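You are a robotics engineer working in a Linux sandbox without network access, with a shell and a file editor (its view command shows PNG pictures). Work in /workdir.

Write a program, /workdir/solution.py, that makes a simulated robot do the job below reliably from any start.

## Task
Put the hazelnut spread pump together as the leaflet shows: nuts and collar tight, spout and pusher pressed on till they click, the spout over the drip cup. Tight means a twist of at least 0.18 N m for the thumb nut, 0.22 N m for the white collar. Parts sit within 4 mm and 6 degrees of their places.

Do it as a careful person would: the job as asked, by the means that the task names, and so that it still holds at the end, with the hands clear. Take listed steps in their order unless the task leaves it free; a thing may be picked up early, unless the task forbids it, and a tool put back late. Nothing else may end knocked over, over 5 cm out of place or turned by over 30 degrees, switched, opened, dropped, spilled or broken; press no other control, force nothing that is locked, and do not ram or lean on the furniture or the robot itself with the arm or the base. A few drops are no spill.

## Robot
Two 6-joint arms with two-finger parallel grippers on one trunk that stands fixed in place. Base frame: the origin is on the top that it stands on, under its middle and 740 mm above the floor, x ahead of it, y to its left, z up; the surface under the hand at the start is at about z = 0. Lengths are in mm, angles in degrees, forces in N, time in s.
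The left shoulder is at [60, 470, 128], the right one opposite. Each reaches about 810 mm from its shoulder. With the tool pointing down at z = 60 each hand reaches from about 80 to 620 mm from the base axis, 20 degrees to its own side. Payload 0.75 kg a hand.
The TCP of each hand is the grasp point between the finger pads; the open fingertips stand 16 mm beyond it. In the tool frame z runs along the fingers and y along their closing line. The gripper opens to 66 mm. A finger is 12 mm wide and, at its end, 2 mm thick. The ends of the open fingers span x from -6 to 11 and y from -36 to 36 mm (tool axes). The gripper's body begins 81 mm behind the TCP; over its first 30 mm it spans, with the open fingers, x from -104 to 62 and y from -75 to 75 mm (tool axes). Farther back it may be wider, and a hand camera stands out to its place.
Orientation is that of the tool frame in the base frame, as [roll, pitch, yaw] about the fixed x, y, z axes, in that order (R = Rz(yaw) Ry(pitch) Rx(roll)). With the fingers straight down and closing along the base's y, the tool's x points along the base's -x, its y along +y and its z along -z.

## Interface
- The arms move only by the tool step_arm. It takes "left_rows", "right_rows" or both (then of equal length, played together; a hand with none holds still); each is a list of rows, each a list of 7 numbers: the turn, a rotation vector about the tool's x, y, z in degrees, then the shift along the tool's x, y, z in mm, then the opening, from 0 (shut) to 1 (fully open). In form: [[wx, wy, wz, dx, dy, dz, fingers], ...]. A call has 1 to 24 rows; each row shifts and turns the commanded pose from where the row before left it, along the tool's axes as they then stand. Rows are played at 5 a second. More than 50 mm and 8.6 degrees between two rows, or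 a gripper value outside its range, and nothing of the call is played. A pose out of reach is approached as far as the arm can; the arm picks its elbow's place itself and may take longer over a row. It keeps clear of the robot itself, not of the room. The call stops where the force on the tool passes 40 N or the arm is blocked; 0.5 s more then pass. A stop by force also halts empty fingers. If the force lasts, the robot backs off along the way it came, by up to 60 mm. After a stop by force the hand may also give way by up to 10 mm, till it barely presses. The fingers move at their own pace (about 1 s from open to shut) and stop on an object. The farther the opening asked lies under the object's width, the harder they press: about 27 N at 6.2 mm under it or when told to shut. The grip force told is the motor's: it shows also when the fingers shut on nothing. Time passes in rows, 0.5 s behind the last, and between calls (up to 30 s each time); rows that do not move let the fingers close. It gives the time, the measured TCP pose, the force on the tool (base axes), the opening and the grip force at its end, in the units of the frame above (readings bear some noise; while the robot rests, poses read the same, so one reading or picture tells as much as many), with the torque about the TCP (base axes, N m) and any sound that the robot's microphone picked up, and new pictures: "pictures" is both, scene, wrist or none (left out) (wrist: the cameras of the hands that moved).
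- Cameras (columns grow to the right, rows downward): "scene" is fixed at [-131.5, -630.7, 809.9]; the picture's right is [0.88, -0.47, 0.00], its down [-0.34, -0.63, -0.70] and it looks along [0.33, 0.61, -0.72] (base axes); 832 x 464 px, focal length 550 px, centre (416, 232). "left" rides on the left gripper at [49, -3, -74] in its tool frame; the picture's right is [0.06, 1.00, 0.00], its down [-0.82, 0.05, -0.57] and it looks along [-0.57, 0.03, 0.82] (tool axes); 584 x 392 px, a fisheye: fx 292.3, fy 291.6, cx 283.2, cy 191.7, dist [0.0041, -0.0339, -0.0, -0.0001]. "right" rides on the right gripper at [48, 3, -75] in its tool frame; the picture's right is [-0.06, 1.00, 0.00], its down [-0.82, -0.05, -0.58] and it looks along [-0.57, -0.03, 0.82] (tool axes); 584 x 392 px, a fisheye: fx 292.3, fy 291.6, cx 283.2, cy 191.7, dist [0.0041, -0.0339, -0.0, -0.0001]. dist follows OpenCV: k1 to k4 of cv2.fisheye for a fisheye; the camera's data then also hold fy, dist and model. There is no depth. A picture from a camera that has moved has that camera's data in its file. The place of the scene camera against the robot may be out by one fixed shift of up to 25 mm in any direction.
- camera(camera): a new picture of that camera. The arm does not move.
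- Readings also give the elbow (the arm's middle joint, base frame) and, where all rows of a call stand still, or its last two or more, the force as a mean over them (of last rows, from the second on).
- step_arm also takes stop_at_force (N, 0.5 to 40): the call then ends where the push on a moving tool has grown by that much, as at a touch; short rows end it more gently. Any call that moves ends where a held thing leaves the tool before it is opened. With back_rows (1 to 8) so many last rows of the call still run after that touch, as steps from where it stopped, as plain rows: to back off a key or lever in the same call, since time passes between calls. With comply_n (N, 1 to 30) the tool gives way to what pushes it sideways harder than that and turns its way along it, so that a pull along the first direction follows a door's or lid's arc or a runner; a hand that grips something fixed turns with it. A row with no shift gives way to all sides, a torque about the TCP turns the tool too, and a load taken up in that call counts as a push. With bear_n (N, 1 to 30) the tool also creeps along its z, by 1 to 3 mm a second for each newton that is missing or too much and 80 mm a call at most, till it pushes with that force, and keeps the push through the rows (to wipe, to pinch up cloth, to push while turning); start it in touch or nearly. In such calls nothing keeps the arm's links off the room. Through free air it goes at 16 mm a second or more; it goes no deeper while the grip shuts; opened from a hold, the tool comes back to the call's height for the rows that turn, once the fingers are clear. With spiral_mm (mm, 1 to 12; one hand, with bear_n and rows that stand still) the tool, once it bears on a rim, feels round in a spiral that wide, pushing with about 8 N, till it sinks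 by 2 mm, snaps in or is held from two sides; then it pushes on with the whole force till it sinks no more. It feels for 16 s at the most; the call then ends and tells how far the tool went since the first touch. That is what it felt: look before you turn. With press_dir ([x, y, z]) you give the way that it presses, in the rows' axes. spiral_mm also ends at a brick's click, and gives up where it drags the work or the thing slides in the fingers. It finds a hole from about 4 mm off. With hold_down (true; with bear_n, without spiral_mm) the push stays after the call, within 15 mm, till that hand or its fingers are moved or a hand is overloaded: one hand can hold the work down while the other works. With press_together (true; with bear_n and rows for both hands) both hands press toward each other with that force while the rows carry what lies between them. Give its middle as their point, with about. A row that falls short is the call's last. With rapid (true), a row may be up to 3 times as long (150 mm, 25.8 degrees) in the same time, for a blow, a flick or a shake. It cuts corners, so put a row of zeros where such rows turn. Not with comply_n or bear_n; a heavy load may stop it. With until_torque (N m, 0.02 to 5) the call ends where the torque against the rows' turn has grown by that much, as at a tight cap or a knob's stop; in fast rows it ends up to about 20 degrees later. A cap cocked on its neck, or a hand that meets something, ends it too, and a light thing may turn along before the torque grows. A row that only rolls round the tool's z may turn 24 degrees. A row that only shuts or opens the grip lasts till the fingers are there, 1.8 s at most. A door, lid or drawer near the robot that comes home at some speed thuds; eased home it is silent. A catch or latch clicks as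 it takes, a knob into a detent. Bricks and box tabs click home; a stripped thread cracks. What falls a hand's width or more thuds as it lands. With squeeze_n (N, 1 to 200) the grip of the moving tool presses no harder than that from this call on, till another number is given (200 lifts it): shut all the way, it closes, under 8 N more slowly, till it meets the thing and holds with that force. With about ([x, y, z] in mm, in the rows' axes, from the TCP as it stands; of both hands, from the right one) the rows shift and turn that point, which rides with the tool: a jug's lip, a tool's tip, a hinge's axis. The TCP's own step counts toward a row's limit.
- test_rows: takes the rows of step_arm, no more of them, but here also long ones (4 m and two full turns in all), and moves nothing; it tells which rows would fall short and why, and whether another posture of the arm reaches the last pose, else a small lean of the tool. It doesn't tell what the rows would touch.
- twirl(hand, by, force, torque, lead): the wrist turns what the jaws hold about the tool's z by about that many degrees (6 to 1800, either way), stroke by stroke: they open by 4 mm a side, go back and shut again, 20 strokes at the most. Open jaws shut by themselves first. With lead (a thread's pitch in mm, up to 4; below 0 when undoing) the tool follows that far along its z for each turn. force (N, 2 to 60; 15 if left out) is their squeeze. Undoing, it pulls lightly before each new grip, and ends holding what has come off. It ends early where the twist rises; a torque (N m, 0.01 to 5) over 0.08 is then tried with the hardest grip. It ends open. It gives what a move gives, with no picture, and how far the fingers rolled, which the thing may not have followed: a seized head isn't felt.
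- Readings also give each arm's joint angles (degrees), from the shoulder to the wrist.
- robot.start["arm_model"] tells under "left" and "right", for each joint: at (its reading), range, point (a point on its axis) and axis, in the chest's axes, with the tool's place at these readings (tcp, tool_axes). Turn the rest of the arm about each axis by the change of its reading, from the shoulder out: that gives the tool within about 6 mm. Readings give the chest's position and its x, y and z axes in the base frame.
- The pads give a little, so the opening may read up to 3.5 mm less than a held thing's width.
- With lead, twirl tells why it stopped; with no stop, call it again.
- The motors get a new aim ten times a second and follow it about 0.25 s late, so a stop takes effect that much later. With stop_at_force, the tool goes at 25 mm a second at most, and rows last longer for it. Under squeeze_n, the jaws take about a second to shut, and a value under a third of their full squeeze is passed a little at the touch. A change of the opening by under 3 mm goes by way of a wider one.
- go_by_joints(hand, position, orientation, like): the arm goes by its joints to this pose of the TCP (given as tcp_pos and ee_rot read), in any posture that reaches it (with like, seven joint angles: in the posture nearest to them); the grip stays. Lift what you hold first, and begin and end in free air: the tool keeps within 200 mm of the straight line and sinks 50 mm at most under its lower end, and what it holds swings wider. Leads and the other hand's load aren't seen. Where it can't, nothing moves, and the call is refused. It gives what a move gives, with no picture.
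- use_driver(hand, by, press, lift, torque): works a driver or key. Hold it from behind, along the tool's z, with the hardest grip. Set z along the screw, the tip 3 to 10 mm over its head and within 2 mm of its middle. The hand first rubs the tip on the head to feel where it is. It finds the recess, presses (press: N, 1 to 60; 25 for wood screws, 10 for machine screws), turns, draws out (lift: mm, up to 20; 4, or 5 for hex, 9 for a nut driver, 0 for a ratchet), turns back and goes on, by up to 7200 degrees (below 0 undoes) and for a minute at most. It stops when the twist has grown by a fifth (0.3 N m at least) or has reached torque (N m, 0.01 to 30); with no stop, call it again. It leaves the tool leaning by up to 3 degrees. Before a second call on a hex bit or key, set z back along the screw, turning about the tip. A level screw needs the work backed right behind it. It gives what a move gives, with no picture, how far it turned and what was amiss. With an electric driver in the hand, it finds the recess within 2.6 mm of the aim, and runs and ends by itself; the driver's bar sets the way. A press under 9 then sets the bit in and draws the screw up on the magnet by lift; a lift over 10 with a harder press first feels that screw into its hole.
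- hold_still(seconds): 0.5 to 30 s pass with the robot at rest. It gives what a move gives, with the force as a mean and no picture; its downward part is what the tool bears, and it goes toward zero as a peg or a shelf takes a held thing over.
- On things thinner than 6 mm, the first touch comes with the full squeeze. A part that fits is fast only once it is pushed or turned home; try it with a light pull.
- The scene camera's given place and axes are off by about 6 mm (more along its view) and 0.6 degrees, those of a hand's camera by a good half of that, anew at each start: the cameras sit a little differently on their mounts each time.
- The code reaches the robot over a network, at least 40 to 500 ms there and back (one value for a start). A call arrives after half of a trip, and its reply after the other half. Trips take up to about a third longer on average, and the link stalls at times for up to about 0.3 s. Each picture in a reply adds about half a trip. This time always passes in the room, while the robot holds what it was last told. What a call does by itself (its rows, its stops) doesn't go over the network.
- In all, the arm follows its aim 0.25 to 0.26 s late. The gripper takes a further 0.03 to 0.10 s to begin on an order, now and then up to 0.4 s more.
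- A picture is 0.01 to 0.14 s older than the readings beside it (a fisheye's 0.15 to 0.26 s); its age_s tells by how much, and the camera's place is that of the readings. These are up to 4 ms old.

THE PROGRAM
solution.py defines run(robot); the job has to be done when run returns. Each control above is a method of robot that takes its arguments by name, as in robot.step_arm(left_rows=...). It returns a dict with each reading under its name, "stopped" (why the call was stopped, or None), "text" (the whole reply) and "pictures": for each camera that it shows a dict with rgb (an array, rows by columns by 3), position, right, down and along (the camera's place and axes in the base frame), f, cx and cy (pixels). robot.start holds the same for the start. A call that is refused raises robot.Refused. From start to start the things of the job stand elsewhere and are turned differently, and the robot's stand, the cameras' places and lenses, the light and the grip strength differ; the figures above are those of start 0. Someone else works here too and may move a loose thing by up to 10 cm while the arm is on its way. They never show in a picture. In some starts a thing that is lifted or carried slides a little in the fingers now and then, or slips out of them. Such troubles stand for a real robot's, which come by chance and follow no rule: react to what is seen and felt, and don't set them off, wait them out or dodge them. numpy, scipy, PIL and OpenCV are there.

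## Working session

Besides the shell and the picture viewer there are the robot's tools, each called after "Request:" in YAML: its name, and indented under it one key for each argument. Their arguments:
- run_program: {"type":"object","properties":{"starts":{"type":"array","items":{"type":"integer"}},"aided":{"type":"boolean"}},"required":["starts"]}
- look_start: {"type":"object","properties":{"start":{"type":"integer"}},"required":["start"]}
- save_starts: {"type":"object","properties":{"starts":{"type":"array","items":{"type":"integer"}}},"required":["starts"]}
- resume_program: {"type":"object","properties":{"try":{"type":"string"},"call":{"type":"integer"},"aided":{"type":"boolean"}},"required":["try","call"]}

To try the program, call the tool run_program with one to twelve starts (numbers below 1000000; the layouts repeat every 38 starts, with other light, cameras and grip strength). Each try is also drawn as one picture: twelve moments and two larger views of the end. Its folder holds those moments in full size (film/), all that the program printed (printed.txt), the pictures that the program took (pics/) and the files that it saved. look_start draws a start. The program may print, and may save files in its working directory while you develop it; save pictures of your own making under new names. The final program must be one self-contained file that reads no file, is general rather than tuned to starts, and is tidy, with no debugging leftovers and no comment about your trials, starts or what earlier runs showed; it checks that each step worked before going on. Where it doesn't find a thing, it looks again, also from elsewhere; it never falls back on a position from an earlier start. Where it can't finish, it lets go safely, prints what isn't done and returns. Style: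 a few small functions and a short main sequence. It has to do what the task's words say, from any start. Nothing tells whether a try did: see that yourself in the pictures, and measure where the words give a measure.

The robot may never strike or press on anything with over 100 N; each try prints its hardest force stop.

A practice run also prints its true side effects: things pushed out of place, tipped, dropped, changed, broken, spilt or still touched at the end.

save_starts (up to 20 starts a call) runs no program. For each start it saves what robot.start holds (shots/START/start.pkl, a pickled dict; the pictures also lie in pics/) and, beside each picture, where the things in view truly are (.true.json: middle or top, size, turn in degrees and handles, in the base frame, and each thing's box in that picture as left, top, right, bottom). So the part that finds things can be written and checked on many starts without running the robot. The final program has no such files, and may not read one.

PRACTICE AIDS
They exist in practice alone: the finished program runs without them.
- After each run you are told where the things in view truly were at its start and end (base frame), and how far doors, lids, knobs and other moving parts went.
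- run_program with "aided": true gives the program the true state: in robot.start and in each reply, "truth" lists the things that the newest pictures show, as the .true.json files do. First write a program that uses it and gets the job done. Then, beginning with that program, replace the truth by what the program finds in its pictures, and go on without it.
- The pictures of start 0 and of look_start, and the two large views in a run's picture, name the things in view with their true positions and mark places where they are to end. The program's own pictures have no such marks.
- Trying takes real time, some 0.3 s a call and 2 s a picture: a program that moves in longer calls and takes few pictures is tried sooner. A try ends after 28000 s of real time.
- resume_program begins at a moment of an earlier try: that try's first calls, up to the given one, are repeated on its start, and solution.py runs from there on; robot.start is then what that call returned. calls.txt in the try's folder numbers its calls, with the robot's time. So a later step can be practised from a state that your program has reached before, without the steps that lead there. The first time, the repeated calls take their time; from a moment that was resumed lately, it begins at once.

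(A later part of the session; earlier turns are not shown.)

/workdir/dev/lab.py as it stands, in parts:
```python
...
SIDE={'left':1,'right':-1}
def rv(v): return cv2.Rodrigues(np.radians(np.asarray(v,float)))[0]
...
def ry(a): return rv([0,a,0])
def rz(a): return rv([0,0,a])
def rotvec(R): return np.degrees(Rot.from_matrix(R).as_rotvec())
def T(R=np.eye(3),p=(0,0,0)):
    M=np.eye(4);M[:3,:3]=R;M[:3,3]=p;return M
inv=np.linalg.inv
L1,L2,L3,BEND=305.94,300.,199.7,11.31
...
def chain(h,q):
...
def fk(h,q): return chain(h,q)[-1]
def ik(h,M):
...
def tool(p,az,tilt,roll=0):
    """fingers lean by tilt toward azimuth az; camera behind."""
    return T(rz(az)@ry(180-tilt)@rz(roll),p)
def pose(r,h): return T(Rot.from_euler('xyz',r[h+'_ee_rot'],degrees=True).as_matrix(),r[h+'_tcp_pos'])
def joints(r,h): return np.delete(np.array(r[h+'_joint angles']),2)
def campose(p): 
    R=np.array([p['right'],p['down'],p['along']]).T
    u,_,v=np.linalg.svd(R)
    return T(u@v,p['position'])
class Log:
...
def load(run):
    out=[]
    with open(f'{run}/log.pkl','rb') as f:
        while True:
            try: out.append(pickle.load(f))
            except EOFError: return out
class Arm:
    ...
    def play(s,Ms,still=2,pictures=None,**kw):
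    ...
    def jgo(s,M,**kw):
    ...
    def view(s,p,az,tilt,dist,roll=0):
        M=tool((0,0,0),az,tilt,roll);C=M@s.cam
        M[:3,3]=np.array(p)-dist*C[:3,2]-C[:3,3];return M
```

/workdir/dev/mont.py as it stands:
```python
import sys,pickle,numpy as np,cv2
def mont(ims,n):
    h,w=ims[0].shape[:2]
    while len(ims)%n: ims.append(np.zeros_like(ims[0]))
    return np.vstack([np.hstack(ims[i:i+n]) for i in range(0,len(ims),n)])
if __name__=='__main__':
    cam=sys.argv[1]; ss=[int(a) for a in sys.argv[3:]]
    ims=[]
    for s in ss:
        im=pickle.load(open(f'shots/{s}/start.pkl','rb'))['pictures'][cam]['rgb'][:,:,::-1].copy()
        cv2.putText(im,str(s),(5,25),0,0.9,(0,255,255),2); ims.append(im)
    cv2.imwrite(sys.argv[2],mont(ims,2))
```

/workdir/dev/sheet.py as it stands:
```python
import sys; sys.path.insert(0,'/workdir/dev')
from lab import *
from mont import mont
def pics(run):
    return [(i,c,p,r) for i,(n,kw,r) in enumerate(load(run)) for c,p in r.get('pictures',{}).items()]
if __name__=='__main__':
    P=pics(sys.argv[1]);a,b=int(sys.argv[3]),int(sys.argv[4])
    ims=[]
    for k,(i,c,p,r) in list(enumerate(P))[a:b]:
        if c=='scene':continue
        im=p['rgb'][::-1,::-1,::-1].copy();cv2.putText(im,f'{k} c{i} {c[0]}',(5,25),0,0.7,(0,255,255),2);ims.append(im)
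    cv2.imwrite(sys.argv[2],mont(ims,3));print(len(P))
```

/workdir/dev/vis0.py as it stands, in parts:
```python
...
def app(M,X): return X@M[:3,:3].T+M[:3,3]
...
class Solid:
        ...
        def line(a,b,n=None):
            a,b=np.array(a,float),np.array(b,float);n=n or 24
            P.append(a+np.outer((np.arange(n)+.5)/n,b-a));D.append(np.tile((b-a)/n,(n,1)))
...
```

View /workdir/pics/a.png

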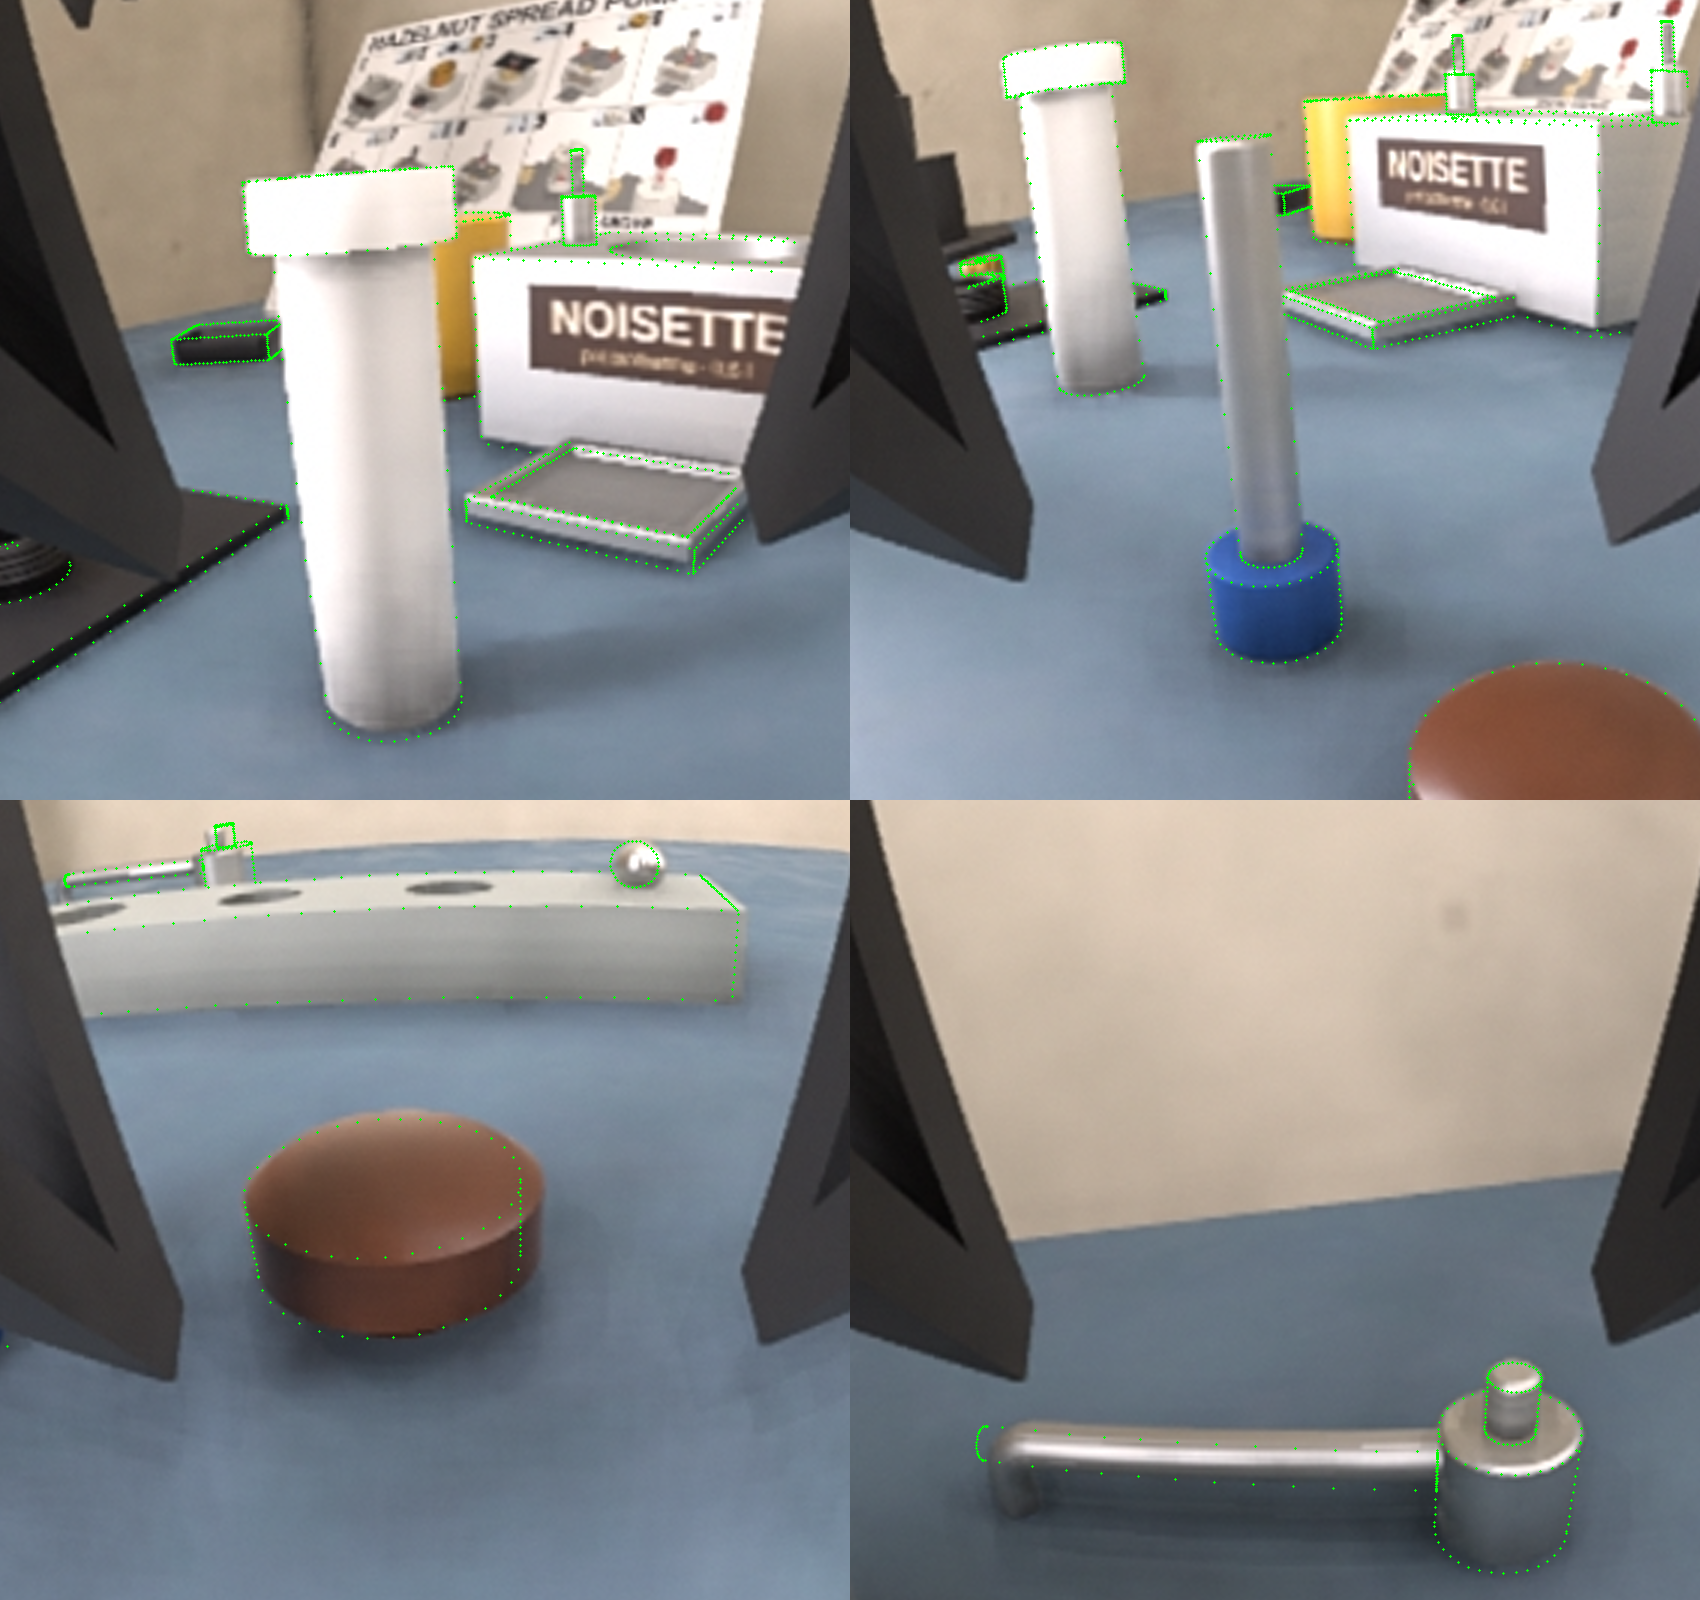

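```bash
cd /workdir/dev; cat > errfit.py <<'E'
from vis0 import *
F=pickle.load(open(sys.argv[1]+'/fit2.pkl','rb'))
LOG=load(sys.argv[1])
np.set_printoptions(precision=2,suppress=True,linewidth=220)
def grav(h,q):
    ch=chain(h,q);s=SIDE[h]
    coms=[(1,(20,0,220),.79),(2,(0,0,100),.3),(3,(0,0,260),.4),(4,(0,0,40),.1),(5,(-10,0,130),.65)]
    ax=[-s*ch[0][:3,2],ch[1][:3,1],ch[2][:3,1],-s*ch[3][:3,2],ch[4][:3,1],-s*ch[5][:3,2]]
    t=np.zeros(6)
    for k,c,m in coms:
        P=app(ch[k],np.array(c,float))
        for j in range(k+1): t[j]+=ax[j]@np.cross(P-ch[j][:3,3],(0,0,-9.81*m))/1000
    return t
for h in SIDE:
    G=[f for f in F if f['h']==h and f['i'] not in (75,105,36,30,33,39)]
    for f in G:
        f['M']=pose(f['r'],h);f['q']=ik(h,f['M']);f['cam']=inv(f['M'])@campose(f['p']);f['g']=grav(h,f['q'])
        f['dir']=np.sign(f['q']-joints(LOG[max(0,f['i']-1)][2],h))
    def res(x,mode):
        o=[]
        for f in G:
            dq=x[:6].copy()
            if mode>=1: dq=dq+x[12:18]*f['g']
            if mode==2: dq=dq+x[18:24]*f['dir']
            if mode==3: dq=dq+x[18:24]*np.tanh(f['g']/.03)
            if mode==4: dq=dq+x[18:24]*np.sin(np.radians(f['q']))+x[24:30]*np.cos(np.radians(f['q']))
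            E=inv(fk(h,f['q']+dq)@f['cam']@T(rv(x[6:9]),x[9:12]))@f['C']
            o.append(np.r_[rotvec(E[:3,:3])*4,E[:3,3]])
        return np.r_[np.concatenate(o),x*.03,x[6:9]*1,x[9:12]*.1]
    for mode in range(5):
        s=least_squares(res,np.zeros(30),args=(mode,),loss='soft_l1');r=s.fun[:6*len(G)].reshape(-1,6)/[4,4,4,1,1,1]
        print(h,mode,'rms',np.sqrt((r**2).mean(0)),'\n  off',s.x[:6],'mount',s.x[6:12],'\n  flex',s.x[12:18],s.x[18:])
        if mode==1:
            for f,e in zip(G,r): print('     ',f['i'],f['q'].round(),e,f['g'])
E
python3 errfit.py ../runs/005_start0
```

```text
left 0 rms [0.29 0.21 0.11 1.97 1.44 1.6 ] 
  off [-0.25 -0.49  0.78  2.09 -2.31  2.71] mount [ 0.04  0.05  0.06  2.71  4.75 -4.94] 
  flex [0. 0. 0. 0. 0. 0.] [0. 0. 0. 0. 0. 0. 0. 0. 0. 0. 0. 0.]
left 1 rms [0.34 0.22 0.17 1.81 1.17 1.45] 
  off [-0.23 -0.96  0.33  2.15 -2.28  2.7 ] mount [ 0.08  0.11  0.11  2.89  4.6  -4.48] 
  flex [ 0.    0.06  0.16 -0.14 -0.15 -3.23] [0. 0. 0. 0. 0. 0. 0. 0. 0. 0. 0. 0.]
      0 [51. 10. 73. -0. 97. 51.] [-0.19 -0.17 -0.18  3.41 -0.57  0.62] [ 0.    5.6   3.53  0.05  0.03 -0.  ]
      6 [53. 25. 64. -0. 91.  1.] [-0.31  0.02 -0.09  0.51 -1.7  -0.18] [ 0.    7.02  3.59  0.    0.07 -0.  ]
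      9 [ 67.   9.  92. -15.  65.  49.] [-0.18 -0.08 -0.06 -0.02  0.01 -0.46] [ 0.    5.67  3.7   0.24  0.23 -0.  ]
      12 [ 40.   8.  94.  15.  64. -48.] [ 0.06  0.25  0.13 -0.83 -0.14 -0.9 ] [ 0.    5.53  3.72 -0.24  0.25 -0.  ]
      15 [ 53.  36.  35.   0. 119.   0.] [-0.21  0.02 -0.23  0.59 -2.25  0.35] [ 0.    7.52  3.23 -0.   -0.08  0.  ]
      18 [ 57.  24.  80.  -0.  76. -66.] [-0.01  0.09 -0.   -1.22  0.9   1.38] [ 0.    6.79  3.46 -0.05  0.03 -0.  ]
      21 [ 38.  31.  62.   0. 116.   0.] [ 0.22  0.07 -0.26  1.08 -1.42  1.85] [ 0.    7.11  3.15 -0.   -0.37  0.  ]
      24 [ 38.  -5. 111.   0.  64.   0.] [ 0.05  0.14  0.03  0.59 -0.06 -0.47] [ 0.    4.05  3.61 -0.    0.22  0.  ]
      27 [ 56.   5. 103. -21.  69.  86.] [-0.18 -0.05  0.17  1.93 -0.   -0.42] [0.   4.91 3.44 0.33 0.04 0.  ]
      42 [ 47. -16. 147.  -0.  48.   1.] [ 0.94 -0.3  -0.01 -0.05  1.04 -0.53] [ 0.    2.04  2.75  0.    0.08 -0.  ]
      45 [ 78. -21. 158. -39.  40. 101.] [ 0.01  0.18  0.36 -0.02 -0.63 -3.79] [ 0.    1.32  2.55  0.28 -0.07  0.  ]
      48 [82. 18. 97. -0. 95.  1.] [-0.02 -0.64 -0.08 -0.73  1.64  1.48] [ 0.    5.64  2.84  0.   -0.37 -0.  ]
      51 [ 89.  -1. 120.  -1.  60.  68.] [ 0.65  0.08  0.09 -2.8   1.46 -1.3 ] [0.   3.99 3.12 0.06 0.03 0.  ]
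      54 [ 82. -22. 155.  -3.  16.   4.] [ 0.08 -0.01  0.23 -4.21  1.29  1.91] [ 0.    1.74  3.07  0.01  0.5  -0.  ]
left 2 rms [0.34 0.21 0.18 1.77 1.16 1.46] 
  off [-0.26 -1.12  0.15  2.16 -2.32  2.69] mount [ 0.11  0.11  0.1   2.86  4.32 -4.33] 
  flex [ 0.    0.09  0.16  0.05 -0.08 -2.21] [ 0.02  0.06  0.15  0.05 -0.09 -0.04  0.    0.    0.    0.    0.    0.  ]
left 3 rms [0.33 0.23 0.16 1.79 1.17 1.46] 
  off [-0.23 -0.48  0.17  2.15 -2.25  2.69] mount [ 0.05  0.11  0.11  2.89  4.58 -4.33] 
  flex [-0.    0.06  0.15 -0.19 -0.27 -0.08] [-0.   -0.48  0.17  0.06  0.04 -2.69  0.    0.    0.    0.    0.    0.  ]
left 4 rms [0.24 0.21 0.14 1.52 0.82 1.43] 
  off [-0.94 -1.18  0.09 -1.3  -2.99  2.71] mount [ 0.33  0.14  0.12  3.36  4.09 -4.19] 
  flex [-0.   -0.55  0.48 -3.42 -1.25 -0.35] [ 0.85  3.61 -0.74 -2.52  0.34  0.02  0.14  2.84  0.75  3.49  1.32  0.07]
right 0 rms [0.35 0.23 0.31 1.19 2.75 1.98] 
  off [-0.91  0.28 -0.15  2.08  1.51  1.29] mount [-0.23  0.37  0.2  -1.73  0.53  3.6 ] 
  flex [0. 0. 0. 0. 0. 0.] [0. 0. 0. 0. 0. 0. 0. 0. 0. 0. 0. 0.]
right 1 rms [0.34 0.24 0.31 1.17 2.77 1.99] 
  off [-0.93  0.17 -0.19  2.08  1.47  1.28] mount [-0.25  0.36  0.19 -1.62  0.8   3.67] 
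  flex [-0.    0.02  0.03  0.04 -0.28  4.87] [0. 0. 0. 0. 0. 0. 0. 0. 0. 0. 0. 0.]
      0 [51. 14. 67. -0. 99. 51.] [0.58 0.19 0.05 0.83 2.71 1.42] [ 0.    5.99  3.51  0.05  0.03 -0.  ]
      60 [79. 20. 77. -1. 82.  0.] [-0.14  0.15  0.06 -0.78 -2.22 -3.97] [ 0.    6.55  3.57  0.01  0.07 -0.  ]
      63 [101.   2. 124. -54.  40.  91.] [ 0.07  0.09  0.31 -1.48 -0.3   2.2 ] [ 0.    4.4   3.23  0.39 -0.01 -0.  ]
      66 [73. 12. 98. -0. 99.  0.] [ 0.03 -0.09 -0.11 -1.02 -1.89 -0.91] [ 0.    5.15  2.94  0.01 -0.37 -0.  ]
      69 [ 74. -30. 159.  -6.  15.   7.] [-0.2  -0.01  0.05 -0.53 -3.47 -0.92] [ 0.    1.22  3.3   0.02  0.56 -0.  ]
      72 [ 57.   8. 121.  11.  79.  17.] [-0.07 -0.21 -0.17  0.4   0.13 -0.16] [ 0.    4.2   2.42 -0.11 -0.35  0.  ]
      78 [ 52.  -7. 138.   0.  78.   0.] [ 0.19 -0.3  -0.12 -0.27  0.08 -0.18] [ 0.    2.57  2.3  -0.   -0.36 -0.  ]
      81 [ 86. -38. 151. -17.  68. 101.] [ 0.05 -0.07  0.21  0.08  4.83 -0.35] [ 0.    0.34  3.26  0.27 -0.03  0.  ]
      84 [107.  10. 110.  -1.  90.   1.] [-0.   -0.19 -0.07  0.11 -5.59 -0.74] [ 0.    4.74  2.68  0.01 -0.37 -0.  ]
      87 [108. -31. 156.  -3.  25.   3.] [-0.14  0.09  0.11 -0.59 -4.69 -4.99] [ 0.    1.14  3.38  0.02  0.49 -0.  ]
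      90 [ 15.  -8. 121.   0.  97.  -1.] [-0.14 -0.11 -0.2   2.14  2.04  0.19] [ 0.    3.01  2.89 -0.01 -0.37  0.  ]
      93 [ 15. -53. 150.   1.  63.   0.] [ 0.01 -0.05 -0.04  1.96  0.15  2.93] [ 0.   -0.32  3.86 -0.01  0.36  0.  ]
      96 [ 30.  12. 100.   0.  97.  -0.] [-0.27  0.13 -0.16  0.63  0.88  0.04] [ 0.    5.16  2.89 -0.   -0.37  0.  ]
      99 [ 31. -24. 139.   0.  43.  -0.] [ 0.46  0.29  0.53 -0.19  0.84  2.17] [ 0.    2.07  3.54 -0.    0.37  0.  ]
      102 [38. 35. 62.  0. 73.  0.] [ 0.75 -0.2  -0.98  2.09  3.48  0.52] [ 0.    7.97  3.69 -0.    0.2   0.  ]
      108 [ 27.  25.  89.  34.  42. -62.] [-0.73  0.7   0.2  -1.77 -0.46  0.35] [ 0.    7.06  3.64 -0.33  0.27 -0.  ]
right 2 rms [0.32 0.24 0.32 1.21 2.81 1.88] 
  off [-0.92  0.28 -0.01  2.08  0.71  1.28] mount [-0.24  0.37  0.2  -1.68  0.88  3.44] 
  flex [-0.    0.01 -0.01 -0.09 -0.28  3.9 ] [-0.03 -0.08 -0.01 -0.02 -0.71  0.04  0.    0.    0.    0.    0.    0.  ]
right 3 rms [0.33 0.24 0.31 1.18 2.78 1.97] 
  off [-0.94  0.21 -0.05  2.1   1.46  1.25] mount [-0.25  0.35  0.18 -1.56  0.86  3.61] 
  flex [ 0.    0.03  0.01 -0.7  -0.28  0.05] [-0.   -0.09 -0.05  0.19 -0.    1.79  0.    0.    0.    0.    0.    0.  ]
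right 4 rms [0.29 0.23 0.31 1.07 2.73 1.93] 
  off [-0.81 -1.24  1.28  3.38  0.85  1.14] mount [-0.22  0.42  0.24 -1.18  1.21  3.16] 
  flex [-0.    0.25 -0.13  2.07 -0.46  6.27] [-0.25 -1.48 -0.95  1.66  0.47  0.23  0.08  0.55  0.29 -1.4   0.17  0.1 ]
```

```bash
cd /workdir/dev; cat > errfit2.py <<'E'
from vis0 import *
exec(open('errfit.py').read().split('for h in SIDE:\n    G=')[0])
def fk2(h,q,b,l):
    s=SIDE[h]
    return T(rv(b[:3]),np.array((60,470*s,128))+b[3:])@T(rz(-s*q[0]))@T(ry(q[1]))@T(ry(q[2]),(60,0,300+l[0]))@T(rz(-s*q[3]))@T(ry(q[4]),(0,0,L2+l[1]))@T(rz(-s*q[5]),(0,0,L3))
for h in SIDE:
    G=[f for f in F if f['h']==h and f['i'] not in (75,105,36,30,33,39,102,108)]
    for f in G:
        f['M']=pose(f['r'],h);f['q']=ik(h,f['M']);f['cam']=inv(f['M'])@campose(f['p']);f['g']=grav(h,f['q'])
    def res(x,mode):
        o=[]
        for f in G:
            dq=x[:6]+x[12:18]*f['g']*('g' in mode)
            E=inv(fk2(h,f['q']+dq,x[18:24]*np.repeat(['r' in mode,'t' in mode],3),x[24:26]*('l' in mode))@f['cam']@T(rv(x[6:9]),x[9:12]))@f['C']
            o.append(np.r_[rotvec(E[:3,:3])*4,E[:3,3]])
        return np.r_[np.concatenate(o),x*.03,x[6:9]*1,x[9:12]*.1]
    for mode in ('t','r','l','rt','tg','rtg','rtgl'):
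        s=least_squares(res,np.zeros(26),args=(mode,),loss='soft_l1');r=s.fun[:6*len(G)].reshape(-1,6)/[4,4,4,1,1,1]
        print(h,mode,'rms',np.sqrt((r**2).mean(0)),'\n  off',s.x[:6],'mount',s.x[6:12],'\n  flex',s.x[12:18],s.x[18:])
        if mode=='tg':
            for f,e in zip(G,r): print('     ',f['i'],f['q'].round(),e)
E
python3 errfit2.py ../runs/005_start0
```

```text
left t rms [0.29 0.18 0.07 0.79 1.02 0.43] 
  off [-0.66  0.1   0.03  2.02 -2.19  2.25] mount [ 0.11  0.03 -0.04  3.64  6.14 -3.84] 
  flex [-0. -0.  0. -0. -0. -0.] [-0.   -0.    0.   -6.67  1.63  0.05  0.    0.  ]
left r rms [0.26 0.19 0.16 1.9  1.34 1.55] 
  off [-0.1  -0.87  0.74  2.01 -2.2   2.77] mount [-0.05  0.08  0.09  2.74  4.67 -4.84] 
  flex [-0.  0. -0. -0. -0.  0.] [0.25 0.36 0.09 0.   0.   0.   0.   0.  ]
left l rms [0.29 0.21 0.13 1.65 0.73 1.18] 
  off [-0.19 -0.16  0.41  2.11 -2.31  2.75] mount [ 0.07  0.08  0.08  3.07  6.66 -6.1 ] 
  flex [ 0.  0. -0.  0.  0.  0.] [ 0.    0.    0.    0.    0.    0.   -2.63 -2.82]
left rt rms [0.24 0.15 0.13 0.67 0.83 0.27] 
  off [-0.32 -0.51  0.01  1.94 -2.05  2.27] mount [ 0.01  0.05 -0.02  3.64  6.33 -4.  ] 
  flex [-0.  0. -0.  0. -0.  0.] [ 0.41  0.45  0.32 -6.69  1.36 -0.58  0.    0.  ]
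left tg rms [0.27 0.18 0.07 0.81 0.97 0.37] 
  off [-0.63  0.22 -0.42  2.04 -2.25  2.29] mount [ 0.16  0.05 -0.02  3.65  6.63 -4.4 ] 
  flex [ 0.   -0.02  0.14 -0.36 -0.54  2.38] [-0.   -0.    0.   -6.62  1.92 -0.46  0.    0.  ]
      0 [51. 10. 73. -0. 97. 51.] [-0.13 -0.1  -0.06  1.41 -0.33  0.19]
      6 [53. 25. 64. -0. 91.  1.] [-0.18  0.02 -0.04 -0.07 -0.83 -0.04]
      9 [ 67.   9.  92. -15.  65.  49.] [-0.02 -0.04 -0.06 -0.01  0.21  0.06]
      12 [ 40.   8.  94.  15.  64. -48.] [ 0.08  0.14  0.02 -0.84 -0.06 -0.17]
      15 [ 53.  36.  35.   0. 119.   0.] [-0.11  0.06 -0.09 -0.   -0.37  0.22]
      18 [ 57.  24.  80.  -0.  76. -66.] [-0.1   0.02 -0.03  0.12 -0.15  0.2 ]
      21 [ 38.  31.  62.   0. 116.   0.] [ 0.17  0.22 -0.1  -0.87  0.51  0.56]
      24 [ 38.  -5. 111.   0.  64.   0.] [ 0.02  0.1  -0.   -0.58 -0.06  0.03]
      27 [ 56.   5. 103. -21.  69.  86.] [-0.06 -0.02  0.16 -0.23 -0.01 -0.13]
      42 [ 47. -16. 147.  -0.  48.   1.] [ 0.67 -0.29 -0.02  0.76  0.96  0.01]
      45 [ 78. -21. 158. -39.  40. 101.] [ 0.03  0.05  0.02  0.4   0.14 -0.44]
      48 [82. 18. 97. -0. 95.  1.] [-0.2  -0.49  0.04  2.06 -0.32 -0.37]
      51 [ 89.  -1. 120.  -1.  60.  68.] [ 0.67  0.11  0.11 -0.43  3.24 -0.85]
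      54 [ 82. -22. 155.  -3.  16.   4.] [-0.04 -0.04  0.07 -0.29 -0.55  0.59]
left rtg rms [0.2  0.14 0.14 0.69 0.82 0.28] 
  off [-0.31 -0.4  -0.25  1.99 -2.09  2.31] mount [ 0.1   0.07 -0.    3.66  6.89 -4.78] 
  flex [-0.   -0.02  0.05 -0.65 -0.49  1.94] [ 0.5   0.48  0.31 -6.74  1.91 -1.41  0.    0.  ]
left rtgl rms [0.18 0.14 0.13 0.61 0.65 0.31] 
  off [-0.32 -0.21 -0.07  1.95 -2.05  2.32] mount [ 0.13  0.06 -0.    3.69  7.45 -5.58] 
  flex [-0.   -0.04 -0.03 -0.67 -0.57  2.32] [ 0.44  0.5   0.31 -6.03  0.54 -2.71 -0.3  -1.76]
right t rms [0.24 0.14 0.15 0.7  1.02 1.5 ] 
  off [-0.72 -0.18  0.09  2.15  1.6   1.44] mount [-0.15  0.31  0.16  2.35 -0.4   3.45] 
  flex [ 0.  0. -0. -0.  0. -0.] [-0.    0.   -0.    5.5  -2.32 -1.04  0.    0.  ]
right r rms [0.24 0.19 0.18 1.05 2.67 1.88] 
  off [-0.49  0.18  0.01  1.96  1.38  1.25] mount [-0.24  0.3   0.17 -0.99  0.76  3.09] 
  flex [-0.  0. -0.  0. -0.  0.] [ 0.08  0.2  -0.5   0.    0.    0.    0.    0.  ]
right l rms [0.25 0.17 0.21 1.01 2.64 2.07] 
  off [-0.98 -0.18  0.28  2.06  1.43  1.23] mount [-0.14  0.35  0.2  -1.22  1.74  2.31] 
  flex [ 0. -0.  0.  0. -0. -0.] [-0.    0.    0.   -0.   -0.   -0.   -1.31  1.18]
right rt rms [0.23 0.14 0.14 0.71 1.04 1.45] 
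  off [-0.36 -0.13  0.1   2.12  1.58  1.46] mount [-0.19  0.28  0.15  2.32 -0.48  3.36] 
  flex [-0.  0. -0.  0.  0.  0.] [ 0.05  0.07 -0.35  5.42 -2.22 -0.91  0.    0.  ]
right tg rms [0.23 0.14 0.14 0.69 1.02 1.5 ] 
  off [-0.73 -0.33  0.25  2.15  1.65  1.43] mount [-0.17  0.31  0.17  2.47 -0.11  3.17] 
  flex [-0.    0.02 -0.05  0.14 -0.16  1.38] [ 0.    0.    0.    5.56 -2.26 -1.69  0.    0.  ]
      0 [51. 14. 67. -0. 99. 51.] [ 0.51  0.11  0.06 -0.52  0.43  1.  ]
      60 [79. 20. 77. -1. 82.  0.] [-0.12  0.12  0.08 -0.42 -0.07 -1.16]
      63 [101.   2. 124. -54.  40.  91.] [ 0.08  0.17  0.07  0.12 -0.15  1.77]
      66 [73. 12. 98. -0. 99.  0.] [ 0.08 -0.03 -0.04 -0.21  0.64  0.02]
      69 [ 74. -30. 159.  -6.  15.   7.] [-0.23 -0.01 -0.05  0.84 -1.39  0.43]
      72 [ 57.   8. 121.  11.  79.  17.] [-0.09 -0.18 -0.09  0.83 -0.79  0.07]
      78 [ 52.  -7. 138.   0.  78.   0.] [ 0.2  -0.23 -0.07  0.59  0.53 -0.55]
      81 [ 86. -38. 151. -17.  68. 101.] [-0.12 -0.1   0.09 -1.79  3.03 -4.92]
      84 [107.  10. 110.  -1.  90.   1.] [ 0.03 -0.12 -0.01  0.06  0.21  0.17]
      87 [108. -31. 156.  -3.  25.   3.] [-0.16  0.07  0.02 -0.22 -0.96 -0.72]
      90 [ 15.  -8. 121.   0.  97.  -1.] [-0.08 -0.05 -0.12  0.45 -0.22 -0.03]
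      93 [ 15. -53. 150.   1.  63.   0.] [ 0.05 -0.12 -0.07  0.67 -0.01 -0.31]
      96 [ 30.  12. 100.   0.  97.  -0.] [-0.23  0.19 -0.09 -0.22 -0.65  0.71]
      99 [ 31. -24. 139.   0.  43.  -0.] [ 0.47  0.24  0.47 -0.7   0.65  0.37]
right rtg rms [0.22 0.15 0.13 0.71 1.03 1.42] 
  off [-0.35 -0.3   0.35  2.11  1.66  1.45] mount [-0.2   0.27  0.15  2.42 -0.27  3.04] 
  flex [ 0.    0.03 -0.08  0.13 -0.09  1.5 ] [ 0.1   0.07 -0.37  5.53 -2.08 -1.66  0.    0.  ]
right rtgl rms [0.22 0.14 0.13 0.65 1.04 1.44] 
  off [-0.35 -0.11  0.24  2.13  1.67  1.45] mount [-0.17  0.27  0.15  2.49 -0.35  3.23] 
  flex [-0.    0.01 -0.09  0.09 -0.17  1.76] [ 0.09  0.05 -0.36  5.74 -2.13 -2.55  0.66 -0.8 ]
```

```bash
cd /workdir; cat > solution.py <<'E'
import sys; sys.path.insert(0,'/workdir/dev')
from lab import *
np.set_printoptions(precision=2,suppress=True,linewidth=200)
def run(robot):
    robot=Log(robot)
    A={h:Arm(robot,h) for h in SIDE}
    L,R=A['left'],A['right']
    L.jgo(tool((300,330,330),-30,30));R.jgo(tool((450,-330,330),15,50))
    for g in (1,.8,.6,.4,.2,0,1):
        R.g=g;R.play([],still=7,pictures='wrist');print(g,R.r['right_finger_gap'])
    # friction
    q0=ik('right',R.M)
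    for j in range(6):
        out=[]
        for d in (0,3,3.3,3.6,3.3,3,2.5,2,1.5,1,.5,0,.5,1,1.5,2):
            q=q0.copy();q[j]+=d
            R.play([fk('right',q)],still=3);out.append((d,(ik('right',pose(R.r,'right'))-q0)[j]))
        print(j,' '.join(f'{a}:{b:.2f}' for a,b in out))
    # gripper seen from the other hand
    L.jgo(tool((330,60,230),-57,0))
    R.jgo(R.view((330,60,300),63,50,230),pictures='wrist')
    L.jgo(tool((330,60,230),-57,0,60));robot.camera(camera='right')
    L.jgo(tool((330,60,230),-57,0,-30));robot.camera(camera='right')
    L.jgo(tool((330,60,230),-57,0,-120));robot.camera(camera='right')
    L.jgo(tool((330,60,230),-57,0,150));robot.camera(camera='right')
    L.g=0;L.play([],still=7);robot.camera(camera='right')
E
```

```text
(no output)
```

Request:
run_program:
  starts: [0]
  aided: true

```text
start 0: the program ran to its end; ended at 177 s after 118 calls; force stops 0; side effects: none; picture: runs/006_start0/film.png
truly, at the start (base frame, mm): pump housing middle [352.0, 30.0, 64.0], turned -84.0 degrees; yellow liner middle [389.0, 216.0, 47.0], turned 101.0 degrees; pump cover middle [110.0, 141.0, 12.0], turned 17.0 degrees; white barrel middle [154.0, 4.0, 61.0], turned -124.0 degrees; valve ball middle [326.0, -314.0, 35.0], turned -96.0 degrees; return spring middle [254.0, -417.0, 35.0], turned 163.0 degrees; blue piston middle [153.0, -173.0, 46.0], turned 83.0 degrees; red portion ring middle [-21.0, -202.0, 8.0], turned -115.0 degrees; drip cup middle [341.0, 355.0, 9.0], turned 121.0 degrees; thumb nut middle [211.0, 311.0, 8.0], turned -92.0 degrees; thumb nut middle [125.0, 263.0, 8.0], turned -43.0 degrees; white collar middle [159.0, -344.0, 14.0], turned 118.0 degrees; steel spout middle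 [531.0, -95.0, 18.0], turned 166.0 degrees; brown pusher middle [165.0, -243.0, 11.0], turned -156.0 degrees; draining block middle [336.0, -221.0, 14.0], turned -96.0 degrees; pump leaflet middle [589.0, 315.0, 133.0], turned -90.0 degrees
truly, at the end (base frame, mm): pump housing middle [352.0, 30.0, 64.0], turned -84.0 degrees; yellow liner middle [389.0, 216.0, 47.0], turned 101.0 degrees; pump cover middle [110.0, 141.0, 12.0], turned 17.0 degrees; white barrel middle [154.0, 4.0, 61.0], turned -124.0 degrees; valve ball middle [326.0, -314.0, 35.0], turned -96.0 degrees; blue piston middle [153.0, -173.0, 46.0], turned 83.0 degrees; red portion ring middle [-21.0, -202.0, 8.0], turned -115.0 degrees; drip cup middle [341.0, 355.0, 9.0], turned 121.0 degrees; thumb nut middle [211.0, 311.0, 8.0], turned -92.0 degrees; thumb nut middle [125.0, 263.0, 8.0], turned -43.0 degrees; white collar middle [159.0, -344.0, 14.0], turned 118.0 degrees; steel spout middle [531.0, -95.0, 18.0], turned 166.0 degrees; brown pusher middle [165.0, -243.0, 11.0], turned -156.0 degrees; draining block middle [336.0, -221.0, 14.0], turned -96.0 degrees; pump leaflet middle [589.0, 315.0, 133.0], turned -90.0 degrees
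1 66.0
0.8 53.0
0.6 40.0
0.4 25.9
0.2 13.2
0 0.1
1 65.7
0 0:-1.34 3:1.75 3.3:2.31 3.6:2.65 3.3:2.37 3:2.40 2.5:2.01 2:1.44 1.5:0.99 1:0.47 0.5:-0.01 0:-0.66 0.5:-0.41 1:0.20 1.5:0.79 2:1.21
1 0:0.04 3:2.12 3.3:2.56 3.6:2.79 3.3:2.80 3:2.82 2.5:2.80 2:2.78 1.5:2.43 1:1.80 0.5:1.29 0:0.69 0.5:0.66 1:0.72 1.5:0.72 2:1.13
2 0:0.27 3:3.12 3.3:3.29 3.6:3.66 3.3:3.68 3:3.45 2.5:3.38 2:2.72 1.5:2.15 1:1.69 0.5:0.98 0:0.51 0.5:0.55 1:0.97 1.5:1.37 2:1.97
3 0:0.99 3:3.28 3.3:3.21 3.6:4.92 3.3:4.86 3:4.01 2.5:3.56 2:3.31 1.5:2.96 1:2.46 0.5:1.99 0:1.40 0.5:1.36 1:1.43 1.5:2.57 2:2.96
4 0:-0.05 3:2.50 3.3:2.48 3.6:3.07 3.3:3.21 3:3.13 2.5:2.56 2:2.11 1.5:2.05 1:1.19 0.5:0.72 0:0.16 0.5:-0.03 1:0.60 1.5:0.92 2:1.41
5 0:-0.84 3:1.39 3.3:1.72 3.6:1.69 3.3:1.67 3:1.71 2.5:1.93 2:1.18 1.5:0.92 1:0.42 0.5:-0.07 0:-0.57 0.5:-0.58 1:0.47 1.5:0.88 2:1.08
```

```bash
cd /workdir/dev; cat > drift.py <<'E'
from vis0 import *
np.set_printoptions(precision=2,suppress=True,linewidth=220)
LOG=load(sys.argv[1])
for h in sys.argv[2:]:
    M=[pose(LOG[0][2],h) for _ in range(3)];prev=ik(h,M[0]);k=0
    for i,(n,kw,r) in enumerate(LOG):
        if h+'_rows' not in kw: continue
        for row in kw[h+'_rows']:
            M[0]=M[0]@T(rv(row[:3]),row[3:6]);M[1]=M[1]@T(rv(row[:3]))@T(p=row[3:6]);M[2]=M[2]@T(rv(np.array(row[:3])/2))@T(p=row[3:6])@T(rv(np.array(row[:3])/2))
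        m=pose(r,h);q=ik(h,m);k+=1
        if not any(kw[h+'_rows'][-1][:6]) and (k<60): print(i,'dq',q-ik(h,M[0]),'dir',np.sign(q-prev).astype(int),[(m[:3,3]-a[:3,3]).round(1) for a in M],r[h+'_ft_force'])
        prev=q
E
python3 drift.py ../runs/005_start0 left | head -20;  python3 drift.py ../runs/006_start0 right | head -14; cd ..; python3 dev/sheet.py runs/006_start0 pics/a.png 10 16
```

```text
6 dq [-0.07 -0.16 -0.53 -0.2   0.38  0.1 ] dir [ 1  1  1 -1 -1 -1] [array([1.3, 0.5, 4.1]), array([10.8,  3.7,  3.9]), array([6. , 2.3, 4. ])] [1.0, -2.6, 4.2]
9 dq [ 0.14  0.19 -0.35 -0.05  0.38 -0.  ] dir [ 1 -1  1 -1 -1  1] [array([-0.5, -0.8,  0.4]), array([7.6, 9.1, 3.7]), array([3.6, 4.3, 2.1])] [2.5, -5.6, 2.8]
12 dq [-0.15 -0.07 -0.9  -0.16  0.46  0.23] dir [ 1 -1  1  1 -1 -1] [array([ 2.8, -0.4,  5.5]), array([ 2.1, 21.5,  9.9]), array([ 2.3, 10.6,  7.7])] [1.9, -1.5, 4.7]
15 dq [-0.28 -0.67  0.94  0.15 -0.57 -0.32] dir [ 1  1 -1 -1  1  1] [array([0.9, 1.8, 1.1]), array([-5.9, 29.5, 10.5]), array([-2.6, 15.8,  5.8])] [-10.4, 14.6, -9.5]
18 dq [ 0.05 -0.32 -0.87 -0.25  0.64  0.29] dir [ 1 -1  1 -1 -1 -1] [array([ 1.5, -1.5,  7.1]), array([-4.4, 23.9, 16.3]), array([-1.5, 11.3, 11.6])] [1.2, -1.9, 4.7]
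21 dq [ 0.08 -0.65 -0.72  0.08  0.47 -0.18] dir [-1  1  1 -1 -1  1] [array([ 0. , -1.1,  8. ]), array([12.8, 17.2, 10.3]), array([6.2, 7.9, 9.2])] [1.9, -1.9, 4.1]
24 dq [-0.3  -0.62 -0.22  0.3   0.25 -0.56] dir [ 1  1  1 -1 -1  1] [array([0.6, 0.7, 5. ]), array([12.9, 19.4, 14.6]), array([6.7, 9.7, 9.9])] [1.7, -0.5, 3.6]
27 dq [-0.16 -0.52 -0.43  0.2  -0.01 -0.38] dir [ 1  1  1 -1 -1  1] [array([ 1.4, -1.2,  5.5]), array([ 5.6, 18.5, 15.5]), array([ 3.5,  8.5, 10.5])] [1.2, -1.2, 3.8]
30 dq [-0.11 -0.03 -1.01  0.43  0.15 -0.33] dir [-1  1  1  1 -1 -1] [array([ 4.9, -3. ,  3.1]), array([-1.1, 16.5, 13.2]), array([1.8, 6.5, 8.1])] [2.1, -1.0, 3.9]
33 dq [ 0.02 -0.6  -0.62  0.88  0.62 -0.37] dir [ 1  1  1  1 -1 -1] [array([ 1.7, -3.4,  5.5]), array([-4.4, 16.1, 18.2]), array([-1.4,  6. , 11.8])] [1.4, -0.4, 4.4]
36 dq [-0.64 -0.82 -0.05  5.03 -0.13 -5.46] dir [ 1  1  1  1 -1 -1] [array([ 1.9, -1. ,  4.2]), array([-4.4, 18.6, 19.8]), array([-1.2,  8.5, 11.9])] [0.5, -1.3, 5.5]
39 dq [-0.22 -1.51  0.15 -0.18  0.16 -0.08] dir [-1  1  1 -1 -1 -1] [array([1.6, 0.4, 5.6]), array([-1.8, 15.9, 15.5]), array([ 0. ,  7.9, 10.6])] [1.6, -1.0, 3.2]
42 dq [ 0.25 -0.48 -0.53 -0.15 -0.09  0.22] dir [ 1  1  1 -1 -1  1] [array([ 2.9, -3.8,  3.8]), array([-0.6, 11.8, 15.7]), array([1.3, 3.6, 9.7])] [2.4, 0.2, 5.1]
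45 dq [-0.67 -0.06 -0.21 -1.21 -0.85  0.53] dir [-1  1  1 -1 -1  1] [array([ 3.7, -3.8,  2. ]), array([-0.8, 13.6, 14.7]), array([1.6, 4.5, 8.4])] [-0.9, -1.0, 5.5]
48 dq [ 0.39 -0.59  0.04 -0.4  -0.44  0.72] dir [ 1  1  1  1 -1 -1] [array([-0.6, -1.6,  2.4]), array([10.7,  9.1, 20.1]), array([ 5.2,  3.7, 11.5])] [0.7, -2.3, 4.3]
51 dq [ 0.16 -0.41 -0.87 -0.72  0.7   0.37] dir [ 1  1  1 -1 -1  1] [array([ 1.3, -3.2,  6.2]), array([13. , 12.2, 25.8]), array([ 7.5,  4.4, 16.2])] [1.1, -1.0, 3.3]
54 dq [-0.07 -0.53 -0.98 -0.99  0.72  0.42] dir [-1  1  1 -1 -1  1] [array([ 2. , -4.9,  6.6]), array([ 7.1, 14.3, 28. ]), array([ 4.8,  4.5, 17.6])] [0.4, -0.6, 6.3]
57 dq [-0.54 -0.99  0.9   0.5  -0.36 -0.79] dir [-1  1 -1 -1  1  1] [array([-3.4,  1.6, -0.4]), array([26. , -3. , 21.8]), array([11.2, -1.3, 11.2])] [-4.6, 0.9, -5.3]
2 dq [-1.25  0.6   0.27  2.02 -0.11 -1.56] dir [-1 -1  1 -1 -1 -1] [array([ 2.9, -3.2, -6.8]), array([  8.8,  -4.9, -16.9]), array([  5.7,  -4.1, -11.9])] [7.6, 3.6, 4.4]
3 dq [-1.29  0.57  0.32  2.05 -0.13 -1.6 ] dir [-1 -1  1  1 -1 -1] [array([ 2.8, -3.4, -6.9]), array([  8.7,  -5.1, -17. ]), array([  5.6,  -4.3, -12. ])] [6.9, 3.5, 3.8]
4 dq [-1.27  0.52  0.38  1.96 -0.33 -1.59] dir [ 1 -1  1 -1 -1  1] [array([ 3. , -3.4, -6.5]), array([  8.9,  -5.1, -16.6]), array([  5.8,  -4.3, -11.6])] [6.3, 2.0, 3.5]
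5 dq [-1.31  0.49  0.4   1.97 -0.31 -1.69] dir [-1 -1  1  1  1 -1] [array([ 2.9, -3.7, -6.4]), array([  8.8,  -5.4, -16.5]), array([  5.7,  -4.6, -11.5])] [5.3, 2.7, 0.2]
6 dq [-1.3   0.42  0.41  1.94 -0.26 -1.73] dir [ 1 -1  1 -1  1 -1] [array([ 2.6, -3.9, -6.2]), array([  8.5,  -5.6, -16.3]), array([  5.4,  -4.8, -11.3])] [5.6, 1.4, 1.6]
7 dq [-1.25  0.37  0.46  1.98 -0.26 -1.53] dir [ 1 -1  1  1 -1  1] [array([ 2.2, -3.5, -6.2]), array([  8.1,  -5.2, -16.3]), array([  5. ,  -4.4, -11.3])] [4.2, 2.0, 2.4]
8 dq [-1.29  0.34  0.51  1.59 -0.34 -1.55] dir [-1 -1  1 -1 -1 -1] [array([ 2.6, -4.7, -6.1]), array([  8.5,  -6.4, -16.2]), array([  5.4,  -5.6, -11.2])] [5.4, 1.3, 2.7]
9 dq [-1.33  0.33  0.42  2.06 -0.09 -1.71] dir [-1 -1 -1  1  1 -1] [array([ 1.9, -4.1, -6.1]), array([  7.8,  -5.8, -16.2]), array([  4.7,  -5. , -11.2])] [2.1, 0.2, -1.2]
10 dq [-1.34  0.26  0.5   2.05 -0.2  -1.71] dir [-1 -1  1 -1 -1  1] [array([ 1.8, -4.2, -5.9]), array([  7.7,  -5.9, -16. ]), array([  4.6,  -5.1, -11.1])] [2.7, 0.7, -1.6]
11 dq [-1.25  0.31  0.43  1.83 -0.26 -1.44] dir [ 1  1 -1 -1 -1  1] [array([ 2.4, -3.8, -5.5]), array([  9.3,  -5.1, -15.6]), array([  5.7,  -4.5, -10.7])] [3.2, 0.2, -1.1]
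12 dq [-0.99  0.24  0.5   1.35 -0.31 -0.74] dir [ 1 -1  1 -1 -1  1] [array([ 1.9, -3.2, -5.3]), array([  8.9,  -4.5, -15.4]), array([  5.2,  -3.9, -10.5])] [3.9, 1.3, 0.5]
13 dq [-0.95  0.32  0.37  1.4  -0.06 -0.94] dir [ 1  1 -1  1  1 -1] [array([ 1.8, -2.9, -5.5]), array([  8.7,  -4.2, -15.6]), array([  5.1,  -3.6, -10.7])] [1.5, 0.2, -2.3]
14 dq [-0.93  0.3   0.28  1.94  0.1  -1.64] dir [-1 -1 -1  1  1 -1] [array([ 0.9, -1.7, -5.2]), array([  7.9,  -3. , -15.3]), array([  4.2,  -2.4, -10.4])] [-1.5, 0.8, -4.8]
15 dq [-0.6   0.22  0.34  1.64  0.04 -1.09] dir [ 1 -1  1 -1 -1  1] [array([ 0.1, -0.3, -4.9]), array([  7. ,  -1.6, -15. ]), array([  3.4,  -1. , -10.1])] [0.9, 0.9, -0.4]
16Exception ignored on flushing sys.stdout:
BrokenPipeError: [Errno 32] Broken pipe
```

View /workdir/pics/a.png

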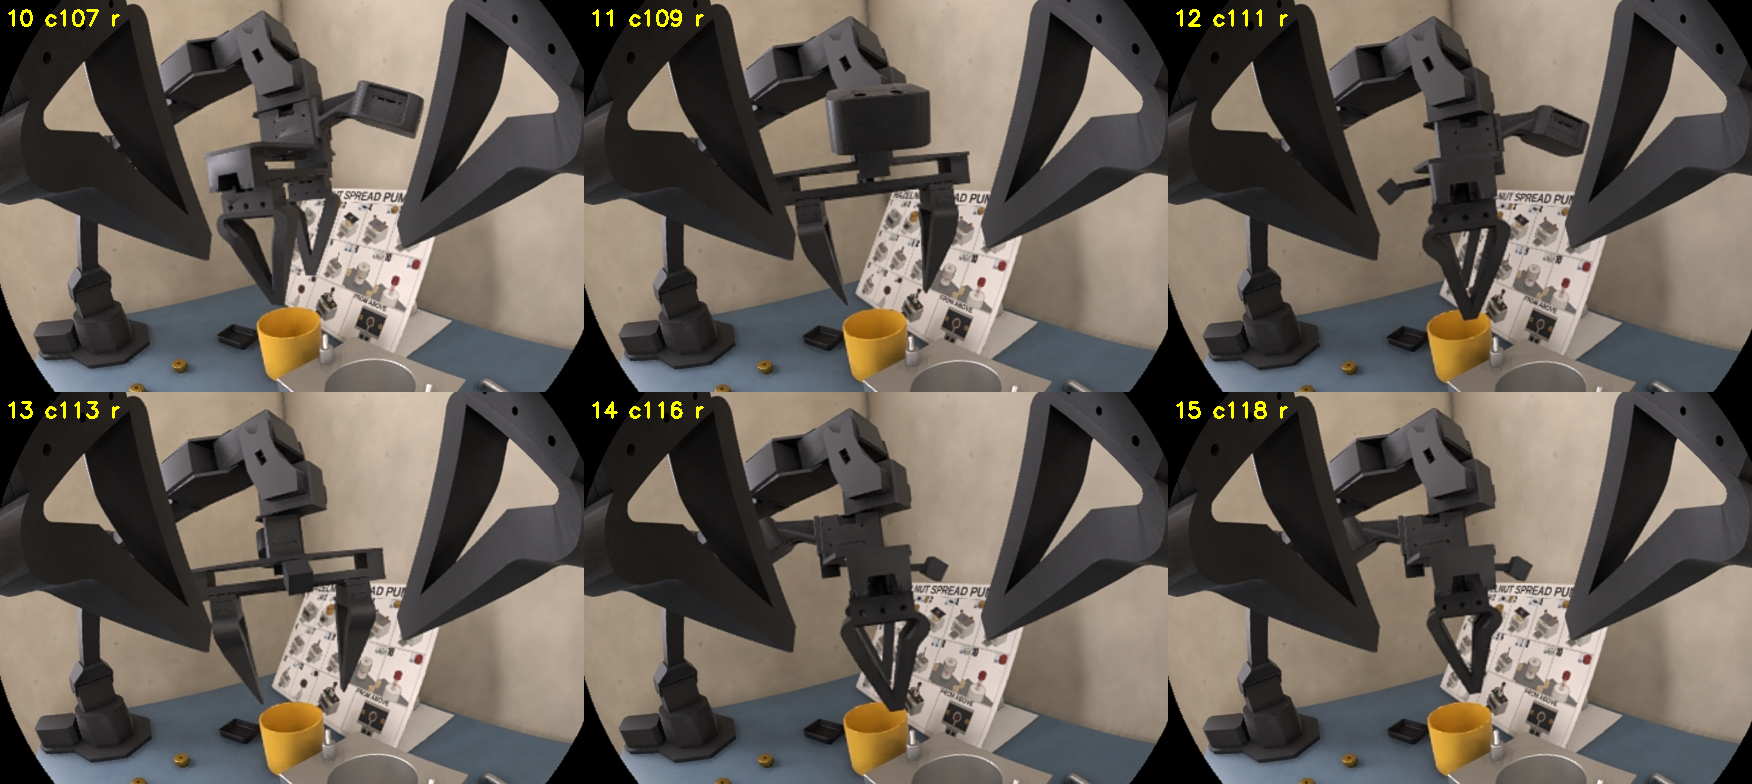

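```bash
cd /workdir/dev; python3 - <<'E'
from vis0 import *
from sheet import pics
from mont import mont
P=pics('../runs/006_start0')
ims=[]
for k in (3,5,7,8):
    im=P[k][2]['rgb'][...,::-1].astype(float)/255
    im=(im**.6*255).astype(np.uint8)
    im=cv2.resize(im[110:392,150:440],None,fx=3,fy=3,interpolation=cv2.INTER_CUBIC)
    for x in range(160,440,20): cv2.putText(im,str(x),(int((x-150+.5)*3)-12,12),0,.35,(0,255,0));cv2.line(im,(int((x-150+.5)*3),14),(int((x-150+.5)*3),22),(0,255,0))
    for y in range(120,392,20): cv2.putText(im,str(y),(10,int((y-110+.5)*3)+4),0,.35,(0,255,0));cv2.line(im,(0,int((y-110+.5)*3)),(8,int((y-110+.5)*3)),(0,255,0))
    ims.append(im)
cv2.imwrite('../pics/a.png',mont(ims,2))
E
```

```text
(no output)
```

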